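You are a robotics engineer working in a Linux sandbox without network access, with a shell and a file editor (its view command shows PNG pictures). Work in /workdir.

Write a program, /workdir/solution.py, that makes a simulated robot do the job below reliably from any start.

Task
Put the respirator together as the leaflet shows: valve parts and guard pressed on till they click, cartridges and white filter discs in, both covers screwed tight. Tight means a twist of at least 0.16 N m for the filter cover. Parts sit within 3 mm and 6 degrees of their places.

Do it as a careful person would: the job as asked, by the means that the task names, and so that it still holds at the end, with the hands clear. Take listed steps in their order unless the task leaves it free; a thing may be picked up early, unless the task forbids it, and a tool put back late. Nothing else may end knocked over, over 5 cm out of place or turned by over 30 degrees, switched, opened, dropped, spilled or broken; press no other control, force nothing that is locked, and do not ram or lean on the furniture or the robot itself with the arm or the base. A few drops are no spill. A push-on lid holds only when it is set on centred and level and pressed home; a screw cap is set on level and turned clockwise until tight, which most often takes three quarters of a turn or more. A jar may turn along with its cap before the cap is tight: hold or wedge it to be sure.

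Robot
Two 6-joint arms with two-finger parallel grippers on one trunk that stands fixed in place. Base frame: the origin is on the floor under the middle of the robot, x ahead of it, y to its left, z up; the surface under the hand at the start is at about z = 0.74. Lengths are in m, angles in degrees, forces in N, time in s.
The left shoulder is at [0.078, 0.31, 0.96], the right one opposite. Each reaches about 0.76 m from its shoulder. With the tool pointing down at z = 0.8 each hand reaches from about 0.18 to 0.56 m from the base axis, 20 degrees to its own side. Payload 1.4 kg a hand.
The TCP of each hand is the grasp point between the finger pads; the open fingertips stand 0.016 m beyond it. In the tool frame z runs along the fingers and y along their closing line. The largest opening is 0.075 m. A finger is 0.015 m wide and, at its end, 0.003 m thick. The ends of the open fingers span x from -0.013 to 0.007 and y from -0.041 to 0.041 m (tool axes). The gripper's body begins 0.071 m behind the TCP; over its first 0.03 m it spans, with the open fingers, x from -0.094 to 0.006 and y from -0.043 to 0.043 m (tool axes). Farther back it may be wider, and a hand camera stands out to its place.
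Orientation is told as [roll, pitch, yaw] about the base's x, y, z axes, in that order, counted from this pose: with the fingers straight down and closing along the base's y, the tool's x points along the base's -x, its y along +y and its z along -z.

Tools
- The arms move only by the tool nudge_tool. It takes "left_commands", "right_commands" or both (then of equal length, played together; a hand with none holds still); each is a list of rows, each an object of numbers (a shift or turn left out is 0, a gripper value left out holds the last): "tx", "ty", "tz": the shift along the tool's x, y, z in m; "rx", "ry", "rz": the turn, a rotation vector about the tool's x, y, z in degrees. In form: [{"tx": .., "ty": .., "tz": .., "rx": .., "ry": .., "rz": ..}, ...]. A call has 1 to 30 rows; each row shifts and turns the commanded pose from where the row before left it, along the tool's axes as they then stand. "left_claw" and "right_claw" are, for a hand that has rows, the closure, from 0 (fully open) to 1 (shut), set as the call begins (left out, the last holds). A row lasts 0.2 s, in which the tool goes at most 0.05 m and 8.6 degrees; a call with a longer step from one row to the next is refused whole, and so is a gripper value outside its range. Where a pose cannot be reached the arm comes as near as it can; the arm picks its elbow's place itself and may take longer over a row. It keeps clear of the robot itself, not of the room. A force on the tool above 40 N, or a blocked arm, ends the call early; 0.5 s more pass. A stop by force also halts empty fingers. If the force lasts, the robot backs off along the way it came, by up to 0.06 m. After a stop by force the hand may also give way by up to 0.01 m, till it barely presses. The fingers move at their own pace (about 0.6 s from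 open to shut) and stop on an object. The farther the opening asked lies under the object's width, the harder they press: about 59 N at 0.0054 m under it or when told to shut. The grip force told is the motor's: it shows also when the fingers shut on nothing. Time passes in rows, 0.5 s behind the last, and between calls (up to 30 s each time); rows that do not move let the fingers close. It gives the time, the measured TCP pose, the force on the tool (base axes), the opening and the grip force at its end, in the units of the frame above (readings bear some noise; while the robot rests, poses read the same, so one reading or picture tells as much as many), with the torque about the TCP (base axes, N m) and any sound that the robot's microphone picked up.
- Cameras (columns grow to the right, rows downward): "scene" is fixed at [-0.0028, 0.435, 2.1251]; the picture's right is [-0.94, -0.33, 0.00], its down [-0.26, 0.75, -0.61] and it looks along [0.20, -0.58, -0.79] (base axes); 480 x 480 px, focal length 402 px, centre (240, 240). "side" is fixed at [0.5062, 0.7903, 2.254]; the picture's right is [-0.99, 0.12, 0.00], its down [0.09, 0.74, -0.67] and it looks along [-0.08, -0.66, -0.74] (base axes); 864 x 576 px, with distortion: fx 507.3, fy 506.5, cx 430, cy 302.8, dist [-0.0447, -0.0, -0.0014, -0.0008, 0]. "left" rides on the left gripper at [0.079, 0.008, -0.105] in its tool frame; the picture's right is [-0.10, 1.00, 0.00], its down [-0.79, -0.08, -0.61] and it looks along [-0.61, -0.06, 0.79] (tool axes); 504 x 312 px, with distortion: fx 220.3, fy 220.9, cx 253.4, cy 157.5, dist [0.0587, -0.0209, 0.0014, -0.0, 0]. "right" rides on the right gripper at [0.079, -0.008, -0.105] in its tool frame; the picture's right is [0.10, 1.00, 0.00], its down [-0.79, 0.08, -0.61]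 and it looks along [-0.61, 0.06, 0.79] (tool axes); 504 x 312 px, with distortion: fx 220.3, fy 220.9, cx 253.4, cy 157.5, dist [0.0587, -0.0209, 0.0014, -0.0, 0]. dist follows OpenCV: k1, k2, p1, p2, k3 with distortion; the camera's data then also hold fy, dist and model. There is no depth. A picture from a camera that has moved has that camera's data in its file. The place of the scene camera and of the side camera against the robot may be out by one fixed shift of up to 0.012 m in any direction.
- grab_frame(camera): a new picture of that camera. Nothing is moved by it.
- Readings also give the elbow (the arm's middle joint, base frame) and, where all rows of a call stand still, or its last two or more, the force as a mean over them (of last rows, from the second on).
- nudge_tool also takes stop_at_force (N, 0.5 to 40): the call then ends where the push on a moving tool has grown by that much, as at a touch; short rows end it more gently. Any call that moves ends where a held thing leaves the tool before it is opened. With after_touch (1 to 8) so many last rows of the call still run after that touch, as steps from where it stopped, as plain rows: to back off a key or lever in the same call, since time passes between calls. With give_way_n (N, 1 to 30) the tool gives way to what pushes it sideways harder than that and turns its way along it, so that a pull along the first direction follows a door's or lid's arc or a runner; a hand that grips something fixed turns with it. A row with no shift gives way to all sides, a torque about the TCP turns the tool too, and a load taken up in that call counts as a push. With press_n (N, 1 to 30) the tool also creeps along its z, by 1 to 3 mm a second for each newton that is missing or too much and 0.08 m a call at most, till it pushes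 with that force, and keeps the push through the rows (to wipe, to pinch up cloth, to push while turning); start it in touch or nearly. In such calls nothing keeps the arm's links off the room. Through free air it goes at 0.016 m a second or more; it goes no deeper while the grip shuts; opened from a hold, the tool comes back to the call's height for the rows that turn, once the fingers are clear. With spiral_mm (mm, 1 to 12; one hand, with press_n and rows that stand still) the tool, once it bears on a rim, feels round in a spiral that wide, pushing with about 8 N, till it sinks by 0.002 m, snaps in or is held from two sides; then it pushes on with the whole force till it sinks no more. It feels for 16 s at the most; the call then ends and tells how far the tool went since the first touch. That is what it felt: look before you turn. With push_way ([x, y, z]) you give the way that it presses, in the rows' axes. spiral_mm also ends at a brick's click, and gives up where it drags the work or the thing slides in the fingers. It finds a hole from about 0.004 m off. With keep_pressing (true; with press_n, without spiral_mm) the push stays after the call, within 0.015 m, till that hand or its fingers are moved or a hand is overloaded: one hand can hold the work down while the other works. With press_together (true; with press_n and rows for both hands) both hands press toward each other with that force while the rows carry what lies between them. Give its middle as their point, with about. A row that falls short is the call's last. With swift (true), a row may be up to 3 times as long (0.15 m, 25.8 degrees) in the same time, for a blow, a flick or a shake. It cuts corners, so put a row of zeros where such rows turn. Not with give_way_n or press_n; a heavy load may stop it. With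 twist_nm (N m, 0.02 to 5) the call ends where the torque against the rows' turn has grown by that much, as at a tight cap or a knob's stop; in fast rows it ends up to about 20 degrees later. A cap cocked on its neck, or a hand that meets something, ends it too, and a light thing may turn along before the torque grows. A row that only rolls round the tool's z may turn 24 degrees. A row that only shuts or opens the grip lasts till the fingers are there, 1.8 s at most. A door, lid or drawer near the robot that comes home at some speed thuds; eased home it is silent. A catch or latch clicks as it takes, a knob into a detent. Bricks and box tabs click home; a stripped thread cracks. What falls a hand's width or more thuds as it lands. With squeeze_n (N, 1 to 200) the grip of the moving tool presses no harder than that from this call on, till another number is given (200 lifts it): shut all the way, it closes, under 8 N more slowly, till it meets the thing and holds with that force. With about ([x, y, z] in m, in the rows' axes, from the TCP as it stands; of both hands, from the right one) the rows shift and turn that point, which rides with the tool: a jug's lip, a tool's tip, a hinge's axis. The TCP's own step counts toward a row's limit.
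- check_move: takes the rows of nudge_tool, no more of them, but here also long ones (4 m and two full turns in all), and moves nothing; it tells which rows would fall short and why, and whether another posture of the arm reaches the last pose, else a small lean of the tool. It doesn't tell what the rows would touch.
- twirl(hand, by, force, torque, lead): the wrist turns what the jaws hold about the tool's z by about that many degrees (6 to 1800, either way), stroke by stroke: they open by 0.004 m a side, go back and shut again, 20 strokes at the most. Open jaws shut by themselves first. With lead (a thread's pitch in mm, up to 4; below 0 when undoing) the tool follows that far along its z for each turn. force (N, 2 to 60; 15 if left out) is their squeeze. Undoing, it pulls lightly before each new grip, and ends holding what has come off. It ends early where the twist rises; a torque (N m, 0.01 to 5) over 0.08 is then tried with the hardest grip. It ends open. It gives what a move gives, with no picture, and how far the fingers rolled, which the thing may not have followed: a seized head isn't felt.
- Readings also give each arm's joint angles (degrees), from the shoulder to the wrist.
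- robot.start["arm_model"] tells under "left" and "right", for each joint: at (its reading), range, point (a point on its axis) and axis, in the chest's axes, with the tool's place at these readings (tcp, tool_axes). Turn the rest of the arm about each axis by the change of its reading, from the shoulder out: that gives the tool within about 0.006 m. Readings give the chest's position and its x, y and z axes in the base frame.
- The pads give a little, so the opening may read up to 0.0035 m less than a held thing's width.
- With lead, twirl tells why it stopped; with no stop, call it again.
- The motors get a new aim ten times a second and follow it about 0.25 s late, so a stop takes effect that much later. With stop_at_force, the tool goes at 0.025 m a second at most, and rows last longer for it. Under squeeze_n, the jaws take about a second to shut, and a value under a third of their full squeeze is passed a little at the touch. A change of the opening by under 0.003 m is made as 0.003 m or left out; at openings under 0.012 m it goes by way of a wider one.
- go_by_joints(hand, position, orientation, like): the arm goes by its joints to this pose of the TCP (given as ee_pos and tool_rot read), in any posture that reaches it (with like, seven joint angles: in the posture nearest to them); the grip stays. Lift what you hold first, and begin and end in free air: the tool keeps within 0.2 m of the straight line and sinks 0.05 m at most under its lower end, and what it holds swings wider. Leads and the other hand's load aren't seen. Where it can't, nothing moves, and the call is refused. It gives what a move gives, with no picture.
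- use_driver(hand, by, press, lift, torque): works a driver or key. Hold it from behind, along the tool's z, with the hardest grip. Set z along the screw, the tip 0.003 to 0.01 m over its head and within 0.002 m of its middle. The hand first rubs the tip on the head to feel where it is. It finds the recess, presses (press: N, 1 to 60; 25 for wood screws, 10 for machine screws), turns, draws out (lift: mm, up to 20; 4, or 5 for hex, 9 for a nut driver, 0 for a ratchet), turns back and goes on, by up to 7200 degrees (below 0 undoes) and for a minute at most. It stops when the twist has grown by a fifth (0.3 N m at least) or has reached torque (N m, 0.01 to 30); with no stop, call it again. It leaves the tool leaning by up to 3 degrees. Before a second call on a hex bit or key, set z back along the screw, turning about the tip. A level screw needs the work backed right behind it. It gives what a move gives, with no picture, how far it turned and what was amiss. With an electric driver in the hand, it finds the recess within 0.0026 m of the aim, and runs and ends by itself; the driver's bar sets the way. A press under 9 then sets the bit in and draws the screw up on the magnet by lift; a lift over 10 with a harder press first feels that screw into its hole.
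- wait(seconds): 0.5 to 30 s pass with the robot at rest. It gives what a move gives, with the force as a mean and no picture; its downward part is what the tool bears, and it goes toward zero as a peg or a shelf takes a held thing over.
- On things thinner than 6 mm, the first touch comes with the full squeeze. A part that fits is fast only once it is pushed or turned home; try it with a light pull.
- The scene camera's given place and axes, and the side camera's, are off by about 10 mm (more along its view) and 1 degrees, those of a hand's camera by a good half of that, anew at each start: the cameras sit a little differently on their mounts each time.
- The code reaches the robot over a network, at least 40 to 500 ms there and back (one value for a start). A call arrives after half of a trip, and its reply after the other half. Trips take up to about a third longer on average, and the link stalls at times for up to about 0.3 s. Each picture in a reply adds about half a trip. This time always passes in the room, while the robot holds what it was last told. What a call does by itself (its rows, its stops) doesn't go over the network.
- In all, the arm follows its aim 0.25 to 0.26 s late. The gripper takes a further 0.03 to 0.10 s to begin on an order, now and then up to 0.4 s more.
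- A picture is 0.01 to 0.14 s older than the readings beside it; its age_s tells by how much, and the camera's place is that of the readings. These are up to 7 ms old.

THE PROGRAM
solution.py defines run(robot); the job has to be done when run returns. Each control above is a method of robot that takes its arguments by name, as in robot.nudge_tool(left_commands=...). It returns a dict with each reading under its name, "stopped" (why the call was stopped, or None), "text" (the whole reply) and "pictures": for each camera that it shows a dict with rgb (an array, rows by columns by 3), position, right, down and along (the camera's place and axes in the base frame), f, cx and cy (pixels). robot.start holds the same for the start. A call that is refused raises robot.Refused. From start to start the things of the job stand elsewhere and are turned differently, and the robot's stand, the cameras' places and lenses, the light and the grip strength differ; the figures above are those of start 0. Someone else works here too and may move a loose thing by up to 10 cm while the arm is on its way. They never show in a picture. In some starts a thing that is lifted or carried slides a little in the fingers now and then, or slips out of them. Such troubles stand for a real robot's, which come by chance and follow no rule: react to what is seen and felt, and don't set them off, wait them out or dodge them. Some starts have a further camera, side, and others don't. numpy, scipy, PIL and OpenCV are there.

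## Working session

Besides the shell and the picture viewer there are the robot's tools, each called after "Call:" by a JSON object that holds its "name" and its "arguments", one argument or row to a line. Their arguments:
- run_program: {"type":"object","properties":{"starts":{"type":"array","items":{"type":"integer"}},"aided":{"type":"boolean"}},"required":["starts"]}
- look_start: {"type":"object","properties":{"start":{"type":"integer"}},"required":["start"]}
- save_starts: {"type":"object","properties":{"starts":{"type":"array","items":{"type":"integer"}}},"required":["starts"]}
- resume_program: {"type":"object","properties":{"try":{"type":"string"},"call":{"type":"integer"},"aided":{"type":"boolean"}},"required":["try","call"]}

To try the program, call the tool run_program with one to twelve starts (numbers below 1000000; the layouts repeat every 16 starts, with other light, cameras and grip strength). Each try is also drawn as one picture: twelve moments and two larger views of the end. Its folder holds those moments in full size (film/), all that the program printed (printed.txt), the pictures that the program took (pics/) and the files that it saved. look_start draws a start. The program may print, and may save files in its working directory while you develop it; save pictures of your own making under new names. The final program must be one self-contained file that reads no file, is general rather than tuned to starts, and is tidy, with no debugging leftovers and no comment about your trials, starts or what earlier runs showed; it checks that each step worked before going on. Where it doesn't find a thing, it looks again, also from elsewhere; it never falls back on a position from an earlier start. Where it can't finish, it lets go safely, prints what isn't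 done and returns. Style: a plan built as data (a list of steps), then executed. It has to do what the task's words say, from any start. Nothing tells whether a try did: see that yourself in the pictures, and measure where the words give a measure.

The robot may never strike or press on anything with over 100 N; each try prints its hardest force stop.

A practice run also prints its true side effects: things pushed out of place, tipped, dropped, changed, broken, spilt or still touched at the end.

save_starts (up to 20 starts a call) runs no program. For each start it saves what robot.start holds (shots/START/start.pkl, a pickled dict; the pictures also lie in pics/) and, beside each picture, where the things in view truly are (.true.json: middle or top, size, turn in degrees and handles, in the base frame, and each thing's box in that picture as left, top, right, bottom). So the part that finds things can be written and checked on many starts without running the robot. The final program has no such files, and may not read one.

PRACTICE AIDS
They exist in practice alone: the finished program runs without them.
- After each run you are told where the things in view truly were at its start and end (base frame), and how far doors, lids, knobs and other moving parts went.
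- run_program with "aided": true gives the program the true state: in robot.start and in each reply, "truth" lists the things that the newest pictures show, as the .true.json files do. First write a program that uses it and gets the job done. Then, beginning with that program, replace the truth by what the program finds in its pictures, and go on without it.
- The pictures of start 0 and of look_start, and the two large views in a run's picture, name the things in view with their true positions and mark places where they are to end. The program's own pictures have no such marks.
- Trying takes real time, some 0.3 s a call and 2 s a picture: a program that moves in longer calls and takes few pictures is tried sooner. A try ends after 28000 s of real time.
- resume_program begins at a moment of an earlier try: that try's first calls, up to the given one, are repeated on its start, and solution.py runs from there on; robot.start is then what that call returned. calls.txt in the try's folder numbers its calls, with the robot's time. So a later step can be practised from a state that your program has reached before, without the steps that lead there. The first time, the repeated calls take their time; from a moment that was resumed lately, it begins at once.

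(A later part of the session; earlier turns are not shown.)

```bash
cd /workdir; wc -l src/*.py dev/*.py; cat src/a_*.py src/b_*.py src/c_*.py
```

```text
   146 src/a_geom.py
   160 src/b_shapes.py
   191 src/c_filter.py
   216 src/d_sight.py
   115 src/e_find.py
   146 src/f_move.py
   169 src/g_scene.py
   227 src/h_plan.py
   378 src/i_job.py
    13 dev/an1.py
    17 dev/an2.py
   207 dev/ba.py
    20 dev/ba1.py
    13 dev/ba2.py
    30 dev/bl.py
     7 dev/build.py
    93 dev/cal.py
    19 dev/cam0.py
    21 dev/contr.py
    15 dev/contr2.py
    15 dev/crop.py
    12 dev/dl.py
    12 dev/dump.py
    33 dev/fing.py
    62 dev/fing2.py
   125 dev/hooks.py
    27 dev/kfit.py
    32 dev/kin.py
    13 dev/kin0.py
    33 dev/lag.py
    37 dev/lib0.py
    15 dev/m1.py
     9 dev/mk.py
    14 dev/mont.py
     7 dev/mv.py
    18 dev/ov.py
    63 dev/replay.py
    15 dev/show.py
    15 dev/t.py
    15 dev/t_det.py
    13 dev/t_det2.py
    44 dev/t_ekf.py
    15 dev/t_face.py
    48 dev/t_plan.py
    16 dev/t_ring.py
    38 dev/t_sur.py
     4 dev/v1.py
    15 dev/v2.py
    15 dev/v3.py
    17 dev/v4.py
    16 dev/wh.py
    29 dev/x1.py
    18 dev/x2.py
    20 dev/x3.py
   137 dev/xlib.py
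    20 dev/zoom1.py
  3240 total
"""Puts the respirator together as its leaflet shows.

The hand cameras find the parts by colour and pattern and measure them by fitting
their outlines. One Kalman filter holds the parts' poses together with the errors of
the arms and cameras, so each picture also tells where the fingers truly are.
The job is the list PLAN at the end of this file; run() works through it.
"""
from collections import namedtuple
from itertools import product

import cv2
import numpy as np
from scipy.ndimage import gaussian_filter1d
from scipy.spatial import cKDTree
from scipy.spatial.transform import Rotation

MM = 0.001
DEG = np.pi / 180
UP = np.array([0.0, 0.0, 1.0])
HANDS = ("left", "right")
SIDE = {"left": 1, "right": -1}
OTHER = {"left": "right", "right": "left"}


# ---------------------------------------------------------------- poses

def norm(v):
    return float(np.linalg.norm(v))


def skew(v):
    return np.array([[0, -v[2], v[1]], [v[2], 0, -v[0]], [-v[1], v[0], 0]])


def rot(v):
    """The rotation matrix of a rotation vector."""
    angle = norm(v)
    if angle < 1e-12:
        return np.eye(3)
    k = skew(np.asarray(v) / angle)
    return np.eye(3) + np.sin(angle) * k + (1 - np.cos(angle)) * k @ k


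def rotvec(matrix):
    return Rotation.from_matrix(matrix).as_rotvec()


def turn_onto(a, b):
    """The least rotation that takes the unit vector a to the unit vector b."""
    axis = np.cross(a, b)
    return rot(axis / max(norm(axis), 1e-12) * np.arctan2(norm(axis), a @ b))


class Pose:
    """A rigid motion: a rotation R, then a shift t."""

    def __init__(self, t=(0, 0, 0), R=None):
        self.t = np.array(t, float)
        self.R = np.eye(3) if R is None else R

    def __matmul__(self, other):
        return Pose(self.t + self.R @ other.t, self.R @ other.R)

    def __call__(self, points):
        return np.asarray(points) @ self.R.T + self.t

    def inv(self):
        return Pose(-self.R.T @ self.t, self.R.T)

    def shifted(self, shift):
        return Pose(self.t + shift, self.R)

    def nudged(self, step):
        """Shifted by step[:3] and turned about its own origin by step[3:]."""
        return Pose(self.t + step[:3], rot(step[3:]) @ self.R)

    def step_to(self, other):
        return np.r_[other.t - self.t, rotvec(other.R @ self.R.T)]


POINTING_DOWN = np.diag([-1.0, 1.0, -1.0])


def tool_axes(heading, lean):
    """Fingers down, leaning by 'lean' toward the compass direction 'heading'."""
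    return rot(UP * heading) @ rot([0, -lean, 0]) @ POINTING_DOWN


# ---------------------------------------------------------------- the arms' geometry

JOINT_ZERO = np.array([0, 0, 90, 0, 90, 0]) * DEG
JOINT_LOW = np.array([-148, -88, 2, -88, 2, -118]) * DEG
JOINT_HIGH = np.array([173, 118, 175, 88, 178, 118]) * DEG
JOINT_POINTS = np.array([[0.06, 0, 0], [0.08, 0, 0], [0.08, 0, 0.264],
                         [0.325, 0, 0.324], [0.399, 0, 0.324], [0.4343, 0, 0.324]])
TCP_AT_ZERO = Pose([0.5653, 0, 0.28], np.array([[0.0, 0, 1], [0, 1, 0], [-1, 0, 0]]))
UPPER_ARM = 0.264
FOREARM = np.hypot(0.245, 0.06)
FOREARM_SLANT = np.arctan2(0.06, 0.245)


def arm_base(hand):
    return np.array([0, 0.3 * SIDE[hand], 0.96])


def forward(hand, q):
    """The tool's pose, its Jacobian and the joints' places at the joint angles q."""
    s = SIDE[hand]
    axes = np.array([[0, 0, -s], [0, 1, 0], [0, 1, 0], [0, 1, 0], [0, 0, s], [-s, 0, 0]], float)
    link = Pose(arm_base(hand))
    points, ways = [], []
    for point, axis, angle in zip(JOINT_POINTS, axes, q - JOINT_ZERO):
        points.append(link(point))
        ways.append(link.R @ axis)
        turn = rot(axis * angle)
        link = link @ Pose(point - turn @ point, turn)
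    tool = link @ TCP_AT_ZERO
    points, ways = np.array(points), np.array(ways)
    return tool, np.vstack([np.cross(ways, tool.t - points).T, ways.T]), points


def inverse(hand, tool):
    """The joint angles (elbow up) for a tool pose, and how much stretch the arm has left."""
    s = SIDE[hand]
    flange = tool @ TCP_AT_ZERO.inv()
    wrist = flange(JOINT_POINTS[4]) - arm_base(hand) - JOINT_POINTS[0]
    azimuth = np.arctan2(wrist[1], wrist[0])
    axes = rot(-UP * azimuth) @ flange.R
    pitch = np.arctan2(-axes[2, 0], axes[0, 0])
    swing = np.arcsin(np.clip(axes[1, 0], -1, 1))
    roll = np.arctan2(-axes[1, 2], axes[1, 1])
    out = np.hypot(wrist[0], wrist[1]) - 0.02 - 0.074 * np.cos(pitch)
    up = wrist[2] + 0.074 * np.sin(pitch)
    span = np.hypot(out, up)
    bend = np.arccos(np.clip((span ** 2 - UPPER_ARM ** 2 - FOREARM ** 2) / (2 * UPPER_ARM * FOREARM), -1, 1))
    shoulder = np.arctan2(out, up) - np.arctan2(FOREARM * np.sin(bend), UPPER_ARM + FOREARM * np.cos(bend))
    elbow = bend - np.pi / 2 + FOREARM_SLANT
    q = np.array([-s * azimuth, shoulder, elbow, pitch - shoulder - elbow, s * swing, -s * roll])
    return q + JOINT_ZERO, UPPER_ARM + FOREARM - span


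def read_pose(reply, hand):
    turn = Rotation.from_euler("xyz", reply[hand + "_tool_rot"], degrees=True).as_matrix()
    return Pose(reply[hand + "_ee_pos"], turn @ POINTING_DOWN)



# ---------------------------------------------------------------- the things' shapes

TABLE_Z, BOARD_Z, STAND_Z = 0.740, 0.748, 0.7565
BOARD_HALF = np.array([0.15, 0.33])
BOARD_STANDS = (((-0.095, 0.075), 0.021), ((-0.05, 0.265), 0.02), ((-0.05, -0.265), 0.02))   # places and radii
LEAFLET_LEAN = 34 * DEG
BODY_FRONT, BODY_TOP = 0.155, 0.835

# Each stuff with the mix of red, green and blue that falls off at its border.
# Where two stuffs meet, the one listed first tells what to look for.
DARK = (-0.33, -0.33, -0.33)
STUFFS = {"b": (-1, 0, 1),        # blue
          "o": (1, -1, 0),        # orange
          "t": (-1, 0.5, 0.5),    # teal
          "r": DARK,              # the cartridge's rings and the seat's holes
          "c": (0.6, -0.5, -0.6),  # the cartridge's brown band
          "w": (-0.3, 0, 1),      # white
          "n": DARK,              # inside the facepiece's tubes
          "k": DARK,              # black
          "m": (-0.45, 0, 0.8),   # metal
          "d": (-1, 0, 0.5),      # the facepiece's grey dome
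          "x": (0, 0, 0)}         # anything else
ELSE = len(STUFFS) - 1
CONTRAST = np.array(list(STUFFS.values()), np.float32)


class Lathe:
    """A turned solid. Its profile lists (radius, height) in mm, with a stuff for each stretch;
    'rims' are the corners and 'walls' the stretches that show as outlines; 'fine' rims show only from near."""

    def __init__(self, profile, stuffs, rims=(), walls=(), at=(0, 0, 0), stretch=1.0, fine=()):
        self.profile = np.array(profile, float) * MM
        self.stuffs = np.array([list(STUFFS).index(s) for s in stuffs])
        self.rims, self.walls, self.fine = list(rims), walls, list(fine)
        self.at = np.array(at, float) * MM
        self.scale = np.array([1, stretch, 1])
        self.r0, self.z0 = self.profile[:-1].T
        run, rise = np.diff(self.profile, axis=0).T
        self.rise = np.where(rise == 0, 1e-6, rise)
        self.slope = run / self.rise

    def hit(self, eye, rays):
        """How far along each ray it is met first, and the stuff there."""
        c, d = (eye - self.at) / self.scale, rays / self.scale
        radius, growth = self.r0 + self.slope * (c[2] - self.z0), self.slope * d[:, 2:]
        a = (d[:, :2] ** 2).sum(1, keepdims=True) - growth ** 2
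        b = d[:, :2] @ c[:2, None] - radius * growth
        with np.errstate(all="ignore"):
            root = np.sqrt(b ** 2 - a * (c[:2] @ c[:2] - radius ** 2))
            t = np.stack([(-b - root) / a, (root - b) / a])
            share = (c[2] + t * d[:, 2:] - self.z0) / self.rise
            t = np.where((t > 0) & (share >= 0) & (share <= 1), t, np.inf).min(0)
        return t.min(1), self.stuffs[t.argmin(1)]

    def outline(self, eye, spacing):
        """Points on its rims and silhouettes as seen from the eye, with their tangents."""
        points, tangents = [np.zeros((0, 3))], [np.zeros((0, 3))]
        near = spacing < 5 * MM * np.sqrt(abs(eye[2]) / norm(eye))
        for radius, z in self.profile[self.rims + self.fine if near else self.rims]:
            a = np.linspace(0, 2 * np.pi, int(np.clip(2 * np.pi * radius / spacing, 10, 72)), False)
            points.append(np.c_[radius * np.cos(a), radius * np.sin(a), z + 0 * a])
            tangents.append(np.c_[-np.sin(a), np.cos(a), 0 * a])
        c = eye - self.at
        for i in self.walls:
            cosine = (self.r0[i] + self.slope[i] * (c[2] - self.z0[i])) / max(np.hypot(c[0], c[1]), 1e-6)
            count = int(np.clip(abs(self.rise[i]) / spacing, 1, 12))
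            up = (np.arange(count) + 0.5) / count * self.rise[i]
            for side in (1, -1) if abs(cosine) < 1 else ():
                a = np.arctan2(c[1], c[0]) + side * np.arccos(cosine)
                along = np.array([self.slope[i] * np.cos(a), self.slope[i] * np.sin(a), 1])
                points.append([self.r0[i] * np.cos(a), self.r0[i] * np.sin(a), self.z0[i]] + np.outer(up, along))
                tangents.append(np.tile(along, (count, 1)))
        return np.vstack(points) + self.at, np.vstack(tangents)


def valve_disc(radius, stuff):
    return [Lathe([(0, 12), (6.3, 12), (6.3, 0.8), (radius, 0.8), (radius, 0), (0, 0)], stuff * 5, [1, 3], [1])]


def drum(radius, low, high, stuffs):
    return [Lathe([(0, high), (radius, high), (radius, low), (0, low)], stuffs, [1, 2], [1])]


def mound(radius, height, at, stretch):
    a = np.array([90, 60, 35, 15, 0]) * DEG
    profile = np.c_[radius * np.cos(a), height * np.sin(a)].tolist() + [(radius, -at[2])]
    return Lathe(profile, "ddddd", at=at, stretch=stretch)


CUP_AT = [np.array([48.0, 10.0, 78.0]), np.array([-48.0, 10.0, 78.0])]
PORT_AT = np.array([0, -51.6, 56.6])
PORT, CUPS = ("port",), ("first cup", "second cup")
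SITES = {site: at * [MM, MM, 0] for site, at in zip(PORT + CUPS, [PORT_AT] + CUP_AT)}
RUBBER, KNOB = ("orange", "blue"), 12.6 * MM
RING_RADII = (5, 10, 15, 20, 24.45)
SHAPES = {
    "facepiece": [Lathe([(0, -26), (30.6, -26), (30.6, 0), (31.2, 0), (31.2, -26.2), (27, -26.3), (15, -58)],
                        "nnkkkk", [2, 3, 4], [3], at) for at in CUP_AT]
    + [Lathe([(0, -7), (12.6, -7), (12.6, 0), (16.2, 0), (16.2, -6.4), (19.5, -6.4), (19.5, -25), (19.5, -45)],
             "nnkkkkk", [2, 3, 5], [3, 5], PORT_AT),
       mound(56.4, 35.3, (0, -15.5, 13.5), 0.93), mound(38.4, 56.8, (0, 15.8, 1.6), 1.42)],
    "seat": [Lathe([(0, 22), (2.7, 22), (2.7, 14), (15.1, 14), (15.1, 5), (11.5, 5), (11.5, 0), (0, 0)],
                   "w" * 7, [3, 4, 6], [3, 5])]
    + [Lathe([(0, 14.05), (2.8, 14.05)], "r", [1], at=(8.5 * np.cos(a), 8.5 * np.sin(a), 0))
       for a in np.arange(6) * 60 * DEG],
    "orange": valve_disc(13.5, "o"),
    "guard": drum(19.65, 0, 32.6, "kkk"),
    "blue": valve_disc(15.9, "b"),
    "cartridge": [Lathe([(0, 26)] + [(r + d, 26) for r in RING_RADII for d in (-1, 1)]
                        + [(28.5, 26), (28.9, 24.2), (28.9, 2), (28.9, 0), (0, 0)],
                        "mr" * 5 + "mmcmx", range(11, 14), [12], fine=range(3, 11))],
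    "white": drum(28.2, -0.9, 3.2, "www"),
    "cover": [Lathe([(0, 31.9), (25.4, 31.9), (34.7, 31.9), (34.7, 0), (31.5, 0)], "xttt", [1, 2, 3], [2])],
}
RADIUS = {"facepiece": 0.085, "seat": 0.015, "orange": 0.0135, "guard": 0.02, "blue": 0.016,
          "cartridge": 0.029, "white": 0.0285, "cover": 0.035}
HEIGHT = {"facepiece": 0.078, "seat": 0.022, "orange": 0.012, "guard": 0.034, "blue": 0.012,
          "cartridge": 0.026, "white": 0.006, "cover": 0.033}
# Discs that cover the facepiece seen from above: centre and radius in mm, and whether it stands on them.
FOOTPRINT = [((0, -13, 0), 56, True), ((0, 35, 0), 36, True), (PORT_AT, 20, False)] + [(at, 35, False) for at in CUP_AT]
NAMES = {"facepiece": "facepiece", "seat": "valve seat", "orange": "orange valve disc", "guard": "valve guard",
         "blue": "blue valve disc", "cartridge": "cartridge", "white": "white filter disc", "cover": "filter cover"}

# The right hand's two fingers in mm, with y counted outward from the finger's inner face:
# the edges that its camera sees, and the other corners.
FINGER_EDGES = np.array([
    [[-30.14, 0.25, -13.63], [-7.53, -0.04, 13.23], [3.88, 0.17, 14.04], [5.58, 2.04, 13.04],
     [4.61, 7.58, -13.64], [4.44, 19.8, -42.6]],
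    [[-26.88, 0.38, -10.78], [-6.53, -0.04, 13.73], [5.0, 0.05, 14.33], [5.84, 1.87, 13.45],
     [6.6, 6.54, -14.96], [7.72, 17.55, -43.87]]])
FINGER_BACK = np.array([[-59, 0, -47], [-59, 10, -47], [6, 0, -66], [6, 24, -66], [6, 22, -48], [-59, 0, -66]])


def finger_points(hand, which, opening, corners):
    """Corners of a finger in the tool's frame."""
    points = np.array(corners) * MM + [0, opening / 2, 0]
    return points * [1, (1 - 2 * which) * SIDE[hand], 1]


def box(low, high):
    return np.array([[x, y, z] for x in (low[0], high[0]) for y in (low[1], high[1]) for z in (low[2], high[2])]) * MM


def hand_hulls(hand, opening):
    """Convex lumps that make up a hand, in the tool's frame: fingers, carriage, rail, motor and camera."""
    lumps = []
    for which, edges in enumerate(FINGER_EDGES):
        lumps.append(finger_points(hand, which, opening, np.vstack([edges[:5], [[6, 0, -14]]])))
        lumps.append(finger_points(hand, which, opening, np.vstack([edges[[0, 4, 5]], [[6, 0, -14]], FINGER_BACK])))
    half = opening / 2 / MM + 26
    return lumps + [box((-88, -half, -75), (6, half, -47)), box((-94, -43, -101), (6, 43, -66)),
                    box((-74, -30, -170), (-14, 30, -101)), box((66, -24, -133), (101, 24, -100))]


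def filled(lump, steps=5):
    """Points all over a convex lump."""
    i, j = np.triu_indices(len(lump), 1)
    shares = np.arange(1, steps)[:, None, None] / steps
    return np.vstack([lump, (lump[i] * shares + lump[j] * (1 - shares)).reshape(-1, 3)])

# ---------------------------------------------------------------- what is known, and how well

JOINT_PLAY = np.array([0.15, 0, 0, 0, 0.08, 0.06]) * DEG
JOINT_DOUBT = np.array([1.5, 3, 3, 3, 1.5, 4]) * DEG


def doubt(shift_mm, turn_deg):
    """Six standard deviations; each argument is one number or three."""
    return np.r_[np.ones(3) * shift_mm * MM, np.ones(3) * turn_deg * DEG]


DRIFT = doubt(1.2, 0.2)


def camera_mount(hand):
    s = -SIDE[hand]
    axes = np.array([[0.098 * s, 0.995, 0], [-0.787, 0.077 * s, -0.612], [-0.609, 0.060 * s, 0.791]])
    return Pose([0.079, -0.008 * s, -0.105], Rotation.from_matrix(axes.T).as_matrix())


def carried(jacobian, offset):
    """The Jacobian of a frame that rides at this offset on another."""
    return np.vstack([jacobian[:3] - skew(offset) @ jacobian[3:], jacobian[3:]])


def turned(R, jacobian):
    return np.vstack([R @ jacobian[:3], R @ jacobian[3:]])


class Frame:
    """Something whose pose against its parent (None: the base) is estimated."""

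    def __init__(self, belief, pose, sigmas, parent=None):
        self.belief, self.local, self.parent = belief, pose, parent
        self.slot = belief.enrol(self, sigmas)

    def correct(self, step):
        self.local = self.local.nudged(step)

    @property
    def pose(self):
        return self.parent.pose @ self.local if self.parent else self.local

    def locate(self):
        """Its pose in the base frame, and how that changes with the filter's state."""
        base, jacobian = self.parent.locate() if self.parent else (Pose(), self.belief.blank())
        pose = base @ self.local
        jacobian = carried(jacobian, pose.t - base.t)
        jacobian[:, self.slot] += turned(base.R, np.eye(6))
        return pose, jacobian

    def against(self, frame):
        """The same in another frame's axes."""
        pose, jacobian = self.locate()
        if frame is None:
            return pose, jacobian
        base, other = frame.locate()
        return base.inv() @ pose, turned(base.R.T, jacobian - carried(other, pose.t - base.t))

    def spread(self, frame=None):
        jacobian = self.against(frame)[1]
        return jacobian @ self.belief.cov @ jacobian.T

    def hand_to(self, parent):
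        """From now on it rides on another parent."""
        self.local, jacobian = self.against(parent)
        self.parent = parent
        change = np.eye(len(self.belief.cov))
        change[self.slot] = jacobian
        self.belief.cov = change @ self.belief.cov @ change.T

    def loosen(self, sigmas):
        """It may have moved by about this much along its parent's axes."""
        self.belief.cov[self.slot, self.slot] += np.diag(sigmas ** 2)

    def restart(self, pose, sigmas, parent=None):
        self.local, self.parent = pose, parent
        self.belief.cov[self.slot, :] = self.belief.cov[:, self.slot] = 0
        self.loosen(sigmas)


class Tool(Frame):
    """Where a hand truly is: its joints' readings, their offsets, their play and a slow drift."""

    def __init__(self, belief, hand, q):
        self.belief, self.hand, self.parent = belief, hand, None
        self.slot = belief.enrol(self, np.r_[JOINT_DOUBT, DRIFT])
        self.q, self.play, self.error = q, np.zeros(6), np.zeros(12)
        self.opening = 0.075
        self.camera = Frame(belief, camera_mount(hand), doubt(5, 0.6), self)

    def correct(self, step):
        self.error = self.error + step

    @property
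    def pose(self):
        return forward(self.hand, self.q + self.error[:6] - self.play)[0].nudged(self.error[6:])

    def locate(self):
        pose, by_joint, _ = forward(self.hand, self.q + self.error[:6] - self.play)
        jacobian = self.belief.blank()
        jacobian[:, self.slot] = np.hstack([by_joint, np.eye(6)])
        return pose.nudged(self.error[6:]), jacobian

    def loosen(self, sigmas):
        self.belief.cov[self.slot, self.slot] += np.diag(np.r_[np.zeros(6), sigmas ** 2])

    def moved_to(self, q):
        kept = np.exp(-norm(q - self.q) / 0.8)
        self.play = np.clip(self.play + q - self.q, -JOINT_PLAY, JOINT_PLAY)
        self.q = q
        drift = slice(self.slot.start + 6, self.slot.stop)
        self.error[6:] *= kept
        self.belief.cov[drift, :] *= kept
        self.belief.cov[:, drift] *= kept
        self.loosen(DRIFT * np.sqrt(1 - kept ** 2))

    def joints_for(self, pose):
        """What the joints read when the hand is truly at this pose, and the stretch left."""
        q, stretch = inverse(self.hand, pose.nudged(-self.error[6:]))
        return q - self.error[:6] + self.play, stretch


class Part(Frame):
    """A part of the respirator; its frame lies in the middle of its foot."""

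    def __init__(self, belief, kind):
        super().__init__(belief, Pose(), np.zeros(6))
        self.kind = kind
        self.seen = 0       # in how many pictures since it was found; 0 while its place is unknown
        self.missed = 0     # in how many pictures in a row it should have shown, and did not
        self.site = None    # where on the facepiece it has been fitted
        self.firm = False   # whether it is done with, and counts as a piece of the facepiece

    @property
    def middle(self):
        return self.pose(UP * HEIGHT[self.kind] / 2)

    @property
    def squash(self):
        """The matrix by which the fingers flatten it."""
        if self.kind not in RUBBER or not isinstance(self.parent, Tool):
            return np.eye(3)
        closing = self.local.R[1]
        return np.eye(3) - np.clip(1 - self.parent.opening / KNOB, 0, 0.8) * np.outer(closing, closing)


class Belief:
    """An extended Kalman filter over all frames."""

    def __init__(self):
        self.cov = np.zeros((0, 0))
        self.frames = []

    @property
    def parts(self):
        """The parts whose places are known."""
        return [frame for frame in self.frames if isinstance(frame, Part) and frame.seen]

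    def snapshot(self):
        return self.cov.copy(), [dict(vars(frame)) for frame in self.frames]

    def restore(self, snapshot):
        self.cov = snapshot[0]
        for frame, state in zip(self.frames, snapshot[1]):
            vars(frame).update(state)

    def blank(self):
        return np.zeros((6, len(self.cov)))

    def enrol(self, frame, sigmas):
        slot = slice(len(self.cov), len(self.cov) + len(sigmas))
        self.cov = np.pad(self.cov, (0, len(sigmas)))
        self.cov[slot, slot] = np.diag(sigmas ** 2)
        self.frames.append(frame)
        return slot

    def observe(self, thing, frame, pose, rows, values=0.0):
        """Takes in that rows @ (the step from 'pose' to the thing's pose in the frame) = values, give or take 1."""
        total = np.zeros(len(self.cov))
        for _ in range(2):
            now, jacobian = thing.against(frame)
            H = rows @ jacobian
            gain = np.linalg.solve(H @ self.cov @ H.T + np.eye(len(H)), H @ self.cov).T
            step = gain @ (values - rows @ pose.step_to(now) + H @ total) - total
            for each in self.frames:
                each.correct(step[each.slot])
            total += step
        rest = np.eye(len(self.cov)) - gain @ H
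        self.cov = rest @ self.cov @ rest.T + gain @ gain.T
```

```bash
cd /workdir; cat src/d_*.py src/e_*.py
```

```text
# ---------------------------------------------------------------- measuring in pictures

def sample(image, pixels, how=cv2.INTER_LINEAR):
    return cv2.remap(image, pixels.astype(np.float32), None, how, borderMode=cv2.BORDER_REPLICATE)


class View:
    """One picture of a hand camera."""

    def __init__(self, tool, picture, tools):
        self.tool, self.camera, self.belief = tool, tool.camera, tool.belief
        self.rgb = picture["rgb"].astype(np.float32)
        self.size = np.array(self.rgb.shape[1::-1])
        self.focal = np.array([picture["f"], picture.get("fy", picture["f"])])
        self.centre = np.array([picture["cx"], picture["cy"]]) - 0.5
        self.dist = np.array(picture.get("dist", np.zeros(5)), float)
        self.tools, self.q = tools, tool.q
        self.blind = np.zeros(self.rgb.shape[:2], np.uint8)
        self.found = {}     # for each thing, which points of its outline were found

    @property
    def eye(self):
        """Where the camera was, by what is known of the arm now."""
        return forward(self.tool.hand, self.q + self.tool.error[:6])[0] @ self.camera.local

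    def project(self, points):
        """Pixels of points given in the camera's frame."""
        x, y = np.moveaxis(points[..., :2] / np.maximum(points[..., 2:], 0.004), -1, 0)
        k1, k2, p1, p2, k3 = self.dist
        r = np.minimum(x * x + y * y, 2.2)
        scale = 1 + r * (k1 + r * (k2 + r * k3)) + np.clip(2 * (p1 * y + p2 * x), -0.02, 0.02)
        return np.stack([x * scale + p2 * r, y * scale + p1 * r], -1) * self.focal + self.centre

    def rays(self, pixels):
        """Directions in the camera's frame."""
        rays = np.c_[(pixels - self.centre) / self.focal, np.ones(len(pixels))]
        for _ in range(4):
            rays[:, :2] += (pixels - self.project(rays)) / self.focal
        return rays

    def flow(self, pose, points):
        """Pixels of a thing's points, and how they move with a step of its pose in the camera's frame."""
        pixels = self.project(pose(points))
        moves = [self.project(pose.nudged(step * 1e-5)(points)) - pixels for step in np.eye(6)]
        return pixels, np.stack(moves, -1) * 1e5

    def mask_hands(self):
        """Blinds the picture where a hand or the other arm is in the way."""
        self.blind[:] = 0
        to_camera = self.camera.pose.inv()
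        for tool in self.tools:
            lumps = hand_hulls(tool.hand, tool.opening)
            if tool is self.tool:
                lumps = map(tool.pose, lumps[:4] + [box((-94, -62, -130), (7, 62, -60))])
            else:
                joints = forward(tool.hand, tool.q + tool.error[:6])[2]
                cube = box((-35,) * 3, (35,) * 3)
                lumps = [*map(tool.pose, lumps + [box((-10, -30, -150), (100, 30, -85))]),
                         *(np.vstack([joints[i] + cube, joints[j] + cube]) for i, j in ((1, 2), (2, 3), (3, 5)))]
            for lump in lumps:
                points = to_camera(filled(lump, 6))
                points = points[points[:, 2] > 0.008]
                if len(points) > 2:
                    cv2.fillConvexPoly(self.blind, cv2.convexHull(self.project(points).round().astype(np.int32)), 1)
        self.blind[[0, -1]] = self.blind[:, [0, -1]] = 1
        self.blind = cv2.dilate(self.blind, np.ones((7, 7), np.uint8))

    def open_at(self, pixels):
        return sample(self.blind, pixels.reshape(len(pixels), -1, 2), cv2.INTER_NEAREST).reshape(pixels.shape[:-1]) == 0

    def cast(self, rays, own=None, own_pose=None):
        """For rays in the camera's frame: how far they go, what stuff they meet and whether it is the own part's."""
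        far, stuff, mine = np.full(len(rays), np.inf), np.full(len(rays), ELSE), np.zeros(len(rays), bool)
        units = rays / np.linalg.norm(rays, axis=1, keepdims=True)
        to_camera = self.camera.pose.inv()
        for part in self.belief.parts:
            riding = part.firm and part.parent is own
            pose = own_pose if part is own else own_pose @ part.local if riding else to_camera @ part.pose
            middle = pose(UP * HEIGHT[part.kind] / 2)
            near = np.flatnonzero(middle @ middle - (units @ middle) ** 2 < RADIUS[part.kind] ** 2 * 1.2
                                  + HEIGHT[part.kind] ** 2 / 4)
            unsquash = np.linalg.inv(part.squash)
            for lathe in SHAPES[part.kind] if len(near) else ():
                t, met = lathe.hit(pose.inv().t @ unsquash, rays[near] @ pose.R @ unsquash)
                first = t < far[near]
                far[near[first]], stuff[near[first]], mine[near[first]] = t[first], met[first], part is own or riding
        return far, stuff, mine

    def normals(self, pose, points, tangents):
        along = self.project(pose(points + 1e-5 * tangents)) - self.project(pose(points))
        return along[:, ::-1] * [1, -1] / np.maximum(np.linalg.norm(along, axis=1, keepdims=True), 1e-12)

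    def outline(self, part, pose):
        """The borders of a part that should show at this pose in the camera's frame: their points,
        their normals in the picture, pointing away from the telling stuff, and that stuff."""
        spacing = 3 * max(pose.t[2], 0.08) / self.focal[0]
        points, tangents = [], []
        for piece in [part] + [each for each in self.belief.parts if each.firm and each.parent is part]:
            local = Pose() if piece is part else piece.local
            for lathe in SHAPES[piece.kind]:
                places, ways = lathe.outline(np.linalg.solve(piece.squash, (pose @ local).inv().t), spacing)
                points.append(local(places @ piece.squash))
                tangents.append(ways @ piece.squash @ local.R.T)
        points, tangents = np.vstack(points), np.vstack(tangents)
        pixels, normals = self.project(pose(points)), self.normals(pose, points, tangents)
        inside = (pose(points)[:, 2] > 0.02) & (np.abs(pixels - self.centre) < self.size / 2 + 20).all(1)
        points, pixels, normals = points[inside], pixels[inside], normals[inside]
        if not len(points):
            return points, normals, np.zeros(0, int)
        rays = np.vstack([pose(points), self.rays(pixels - 0.3 * normals), self.rays(pixels + 0.3 * normals)])
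        far, stuff, mine = (each.reshape(3, -1) for each in self.cast(rays, part, pose))
        behind = stuff[1] < stuff[2]
        shown = (far[0] > 0.992) & (stuff[1] != stuff[2]) & (mine[1] | mine[2])
        return points[shown], np.where(behind[:, None], normals, -normals)[shown], stuff[1:].min(0)[shown]

    def snap(self, pose, spread, points, normals, stuffs):
        """The step, among those that the spread allows, which lays an outline best onto the picture."""
        some = slice(None, None, 1 + len(points) // 90)
        points, normals, stuffs = points[some], normals[some], stuffs[some]
        pixels, flow = self.flow(pose, points)
        root = np.linalg.cholesky(spread + 1e-12 * np.eye(6))
        _, sizes, modes = np.linalg.svd((flow @ root).reshape(-1, 6) / np.sqrt(len(points)), full_matrices=False)
        steps, sizes = root @ modes[:4].T / sizes[:4], sizes[:4]
        best, reach = np.zeros(4), np.minimum(3.5 * sizes, 45)
        while reach.max() > 1.6:
            pitch = 1.0
            while np.prod(2 * (reach // pitch) + 1) > 2500:
                pitch *= 1.2
            grid = np.meshgrid(*[np.arange(-(r // pitch), r // pitch + 1) * pitch for r in reach])
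            tries = best + np.stack(grid, -1).reshape(-1, 4)
            places = pixels + np.einsum("nij,hj->hni", flow @ steps, tries)
            soft = cv2.GaussianBlur(self.rgb, (0, 0), 0.6 * pitch)
            aside = normals * max(1.2, 0.8 * pitch)
            fall = ((sample(soft, places - aside) - sample(soft, places + aside)) * CONTRAST[stuffs]).sum(-1)
            score = (np.tanh(fall / 20) * self.open_at(places)).mean(1) - 0.004 * ((tries / sizes) ** 2).sum(1)
            best, reach = tries[score.argmax()], np.minimum(reach, 1.5 * pitch)
        return steps @ best

    def borders(self, pixels, normals, stuffs, reach):
        """How far along each normal the nearest fitting border lies, and how strong it is."""
        offsets = np.arange(-reach - 1.5, reach + 1.6, 0.25)
        places = pixels[:, None] + offsets[:, None] * normals[:, None]
        profile = (sample(self.rgb, places, cv2.INTER_CUBIC) * CONTRAST[stuffs][:, None]).sum(-1)
        fall = -4 * gaussian_filter1d(profile, 2.5, axis=1, order=1, mode="nearest")[:, 5:-5]
        before, at, after = fall[:, :-2], fall[:, 1:-1], fall[:, 2:]
        offsets = offsets[6:-6]
        score = np.where((at > before) & (at >= after), at, 0) * np.exp(-0.5 * (offsets / reach) ** 2)
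        pick = np.arange(len(score)), score.argmax(1)
        bend = np.minimum(before[pick] - 2 * at[pick] + after[pick], -1e-6)
        found = offsets[pick[1]] + np.clip(0.125 * (before[pick] - after[pick]) / bend, -0.2, 0.2)
        return found, np.where(score[pick] > 2, at[pick], 0)

    def fit(self, thing, outline, sigmas=None, least=None, count=0):
        """Lays an outline onto the picture and tells the filter if enough of it is found: the more,
        the less sure its place was. Returns whether it was, or None where too little of it is in sight.
        With sigmas, it is sought only that far from its place; least and count are the share and the
        number of its points that must be found."""
        prior = thing.against(self.camera)[0]
        if sigmas is None:
            spread = thing.spread(self.camera)
        else:
            root = turned(self.camera.pose.R.T, np.diag(sigmas))
            spread = root @ root.T
        points, normals, stuffs = outline(prior)
        if len(points) < 10 or self.open_at(self.project(prior(points))).sum() < 10:
            return None
        flow = self.flow(prior, points)[1].reshape(-1, 6)
        unsure = np.sqrt(np.mean(np.sum(flow @ spread * flow, 1)))
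        least = least or np.interp(unsure, [1.5, 5], [0.5, 0.6] if len(points) > 150 else [0.55, 0.72])
        step = self.snap(prior, spread, points, normals, stuffs)
        points, normals, stuffs = outline(prior.nudged(step))
        if len(points) < 10:
            return None
        certainty = np.linalg.inv(spread + 1e-12 * np.eye(6))
        for reach in (3, 2.5, 1.75, 1.5):
            pose = prior.nudged(step)
            pixels, flow = self.flow(pose, points)
            offsets, strength = self.borders(pixels, normals, stuffs, reach)
            shown = self.open_at(pixels)
            # Besides the pose, each stuff may look a little too wide, and the whole a little shifted.
            slack = np.c_[(stuffs[:, None] == np.unique(stuffs)) * 0.35, normals * 0.2]
            rows = np.c_[np.einsum("ni,nij->nj", normals, flow), slack]
            weights = shown * np.clip(strength / 12, 0, 1) ** 2 / 0.45 ** 2 / (1 + (offsets / (0.35 * reach)) ** 2)
            A, b = rows.T * weights @ rows, rows.T * weights @ offsets
            through = A[:6, 6:] @ np.linalg.inv(A[6:, 6:] + np.eye(slack.shape[1]))
            A, b = A[:6, :6] - through @ A[6:, :6], b[:6] - through @ b[6:]
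            step = step + np.linalg.solve(A + certainty, b - certainty @ step)
        if shown.sum() < max(10, 0.25 * len(shown)):
            return None
        found = self.found[thing] = ((strength > 2.5) & (np.abs(offsets) < 1.1))[shown]
        if step @ certainty @ step > 45 or found.mean() < least or found.sum() < count:
            return False
        sizes, ways = np.linalg.eigh(A)
        sizes = np.sqrt(np.maximum(sizes, 1e-3))
        self.belief.observe(thing, self.camera, pose, (ways * sizes).T, ways.T @ b / sizes)
        return True

    def measure(self, part, *demands, **more):
        return self.fit(part, lambda pose: self.outline(part, pose), *demands, **more)

    def measure_fingers(self):
        """The empty, open fingers tell how the camera sits on its hand."""
        tool = self.tool
        stations = np.r_[np.linspace(0.05, 0.95, 14), 1.2, 1.5, 1.8, 2.5, np.linspace(3.08, 3.9, 8), np.linspace(4.1, 4.9, 12)]
        points, tangents = [], []
        for which, edges in enumerate(FINGER_EDGES):
            corners = finger_points(tool.hand, which, tool.opening, edges)
            along = np.diff(corners, axis=0)[stations.astype(int)]
            points.append(corners[stations.astype(int)] + along * (stations % 1)[:, None])
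            tangents.append(along * (1 - 2 * which) * SIDE[tool.hand])
        points, tangents = np.vstack(points), np.vstack(tangents)
        black = np.full(len(points), list(STUFFS).index("k"))
        self.blind[:] = 0
        self.fit(tool, lambda pose: (points, self.normals(pose, points, tangents), black))
        self.mask_hands()

# ---------------------------------------------------------------- finding things in pictures

CELL = 2 * MM
GRID_X, GRID_Y = 0.1 + np.arange(350) * CELL, -0.6 + np.arange(600) * CELL
GRID = np.dstack(np.meshgrid(GRID_X, GRID_Y, indexing="ij"))
COMPASS = np.c_[np.cos(np.arange(16) * np.pi / 8), np.sin(np.arange(16) * np.pi / 8)]
# How a round thing stands out: the mix of log red, green and blue that is higher on it and by how much,
# the radii that show this colour, a radius just outside, and the heights of its top and its foot (mm).
LOOKS = {"blue": ((-0.3, -0.7, 1), 0.4, (0, 10), 20, 3, 0),
         "orange": ((1, -1, 0), 0.25, (0, 8), 18, 3, 0),
         "cover": ((-1, 1, 0), 0.5, (29,), 40, 32, 0),
         "white": ((0, 0, 1), 0.3, (0, 12, 23), 34, 3, -3),
         "seat": ((0, 0, 1), 0.2, (3, 13), 20, 14, 0),
         "guard": ((-0.3, -0.4, -0.3), 0.4, (0, 16), 25, 33, 0),
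         "cup": ((-1, 0, 0), 0.5, (14, 26), 37, 0, -34),
         "port": ((-1, 0, 0), 0.4, (6, 13), 24, 0, -20)}


def moved(image, offset):
    """A map whose cells hold what lies at this offset from them."""
    shift = np.float32([[1, 0, -offset[1] / CELL], [0, 1, -offset[0] / CELL]])
    return cv2.warpAffine(image, shift, image.shape[::-1], flags=cv2.INTER_NEAREST, borderValue=np.nan)


class Overhead:
    """A view laid flat, to search it for things that stand upright."""

    def __init__(self, view):
        self.view, self.eye = view, view.eye
        self.logs = np.log(view.rgb + 10)

    def flat(self, image, z, zoom=1):
        """The image on the plane at height z; not a number where it does not show that."""
        points = self.eye.inv()(np.insert(GRID[2::5, 2::5], 2, z, axis=2))
        pixels = cv2.resize(self.view.project(points).astype(np.float32), None, fx=5 * zoom, fy=5 * zoom)
        depth = cv2.resize(points[..., 2].astype(np.float32), None, fx=5 * zoom, fy=5 * zoom)
        hidden = (sample(self.view.blind, pixels, cv2.INTER_NEAREST) > 0) | (depth < 0.05) | (depth > 0.5)
        return np.where(hidden, np.float32("nan"), sample(image, pixels))

    def rings(self, z):
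        """How much the picture looks like circles within circles round each cell."""
        grey = self.flat(self.logs.mean(2), z, 2)
        slope = cv2.Sobel(grey, -1, 0, 1) + 1j * cv2.Sobel(grey, -1, 1, 0)
        with np.errstate(invalid="ignore"):
            grain = np.nan_to_num(slope ** 2 / (np.abs(slope) ** 2 + 0.15 ** 2))
        offsets = np.arange(-13, 14)[:, None] + 1j * np.arange(-13, 14)
        kernel = (np.abs(np.abs(offsets) - 7.5) < 5) * np.exp(2j * np.angle(offsets))
        return sum(cv2.filter2D(cv2.resize(part(grain), None, fx=0.5, fy=0.5, interpolation=cv2.INTER_AREA), -1, part(kernel))
                   for part in (np.real, np.imag)) / np.abs(kernel).sum()

    def likeness(self, kind, z):
        """For each cell, from 0 to about 1: how much it looks as if such a thing stood there with its foot at z."""
        if kind == "cartridge":
            return self.rings(z + HEIGHT[kind]) / 0.6
        mix, step, inner, outer, top, foot = LOOKS[kind]
        colour = self.logs @ np.float32(mix)
        upper, lower = self.flat(colour, z + top * MM), self.flat(colour, z + foot * MM)
        total, count = 0, 0
        for way in COMPASS * MM:
            inside = np.min([moved(upper, way * radius) for radius in inner], 0)
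            facing = (self.eye.t[0] - GRID_X[:, None]) * way[0] + (self.eye.t[1] - GRID_Y) * way[1] > 0
            rise = inside - np.where(facing, moved(lower, way * outer), moved(upper, way * outer))
            total, count = total + np.nan_to_num(np.clip(rise / step, 0, 1)), count + np.isfinite(rise)
        return cv2.GaussianBlur(total / np.maximum(count, 14), (0, 0), 1)

    def places(self, kind):
        """The likeliest poses of a loose part."""
        z = BOARD_Z + (0.005 if kind == "white" else -0.001)
        score = self.likeness(kind, z)
        peaks = (score >= 0.72) & (score == cv2.dilate(score, np.ones((21, 21))))
        return [Pose([*place, z]) for place in GRID[peaks][np.argsort(-score[peaks])[:4]]]

    def facepiece_places(self, tops):
        """The likeliest pose of the facepiece, given for each site what shows there and at what height."""
        maps = {top: self.likeness(top[0], BOARD_Z + top[1]) for top in set(tops.values())}
        best, places = 0.6, []
        for yaw in np.arange(0, 360, 5) * DEG:
            turn = rot(UP * yaw)
            scores = np.nan_to_num([moved(maps[top], turn @ SITES[site]) for site, top in tops.items()])
            score = (scores.sum(0) + scores.min(0)) / 4
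            if score.max() > best:
                best, places = score.max(), [Pose([*GRID.reshape(-1, 2)[score.argmax()], BOARD_Z], turn)]
        return places


def find_furniture(views):
    """From the survey's views: the board's pose, and a height map of all that stays in its place."""
    stack = np.array([[each.flat(each.logs[..., colour].copy(), BOARD_Z) for colour in range(3)]
                      for each in map(Overhead, views)])
    red, green, blue = np.ma.median(np.ma.masked_invalid(stack), axis=0).filled(0)
    wood, best = np.clip(red - blue, 0.1, 0.4), -np.inf
    offsets = np.dstack(np.meshgrid(np.arange(-110, 111), np.arange(-180, 181), indexing="ij")) * CELL
    for yaw in np.arange(-12, 12.1, 0.5) * DEG:
        turn = rot(UP * yaw)
        kernel = np.float32((np.abs(offsets @ turn[:2, :2]) < BOARD_HALF).all(2))
        score = cv2.filter2D(wood, -1, kernel / kernel.sum(), borderType=cv2.BORDER_CONSTANT)
        if score.max() > best:
            best, board = score.max(), Pose([*GRID.reshape(-1, 2)[score.argmax()], BOARD_Z], turn)

    local = (GRID - board.t[:2]) @ board.R[:2, :2]
    on_board = (np.abs(local) < BOARD_HALF).all(2)
    heights = np.where(on_board, BOARD_Z, TABLE_Z)
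    for place, radius in BOARD_STANDS:
        heights[np.linalg.norm(local - place, axis=2) < radius] = STAND_Z
    heights[GRID_X < BODY_FRONT] = BODY_TOP

    behind = (local[..., 0] > BOARD_HALF[0] + 0.004) & (np.abs(local[..., 1]) < 0.35)
    paper = cv2.morphologyEx(np.uint8(behind & (blue > np.median(green[on_board]) - 0.08)), cv2.MORPH_OPEN, np.ones((5, 25)))
    x, y = local[(paper > 0) if paper.sum() > 1500 else behind].T
    foot = np.percentile(x, 0.5)
    ends = np.percentile(y[x < foot + 0.03], [0, 100]) + [-0.01, 0.01]
    slope = np.clip((local[..., 0] - foot) / np.tan(LEAFLET_LEAN), 0, 0.27)
    leaflet = TABLE_Z + slope * (local[..., 1] > ends[0]) * (local[..., 1] < ends[1])
    return board, np.float32(np.maximum(heights, leaflet))
```

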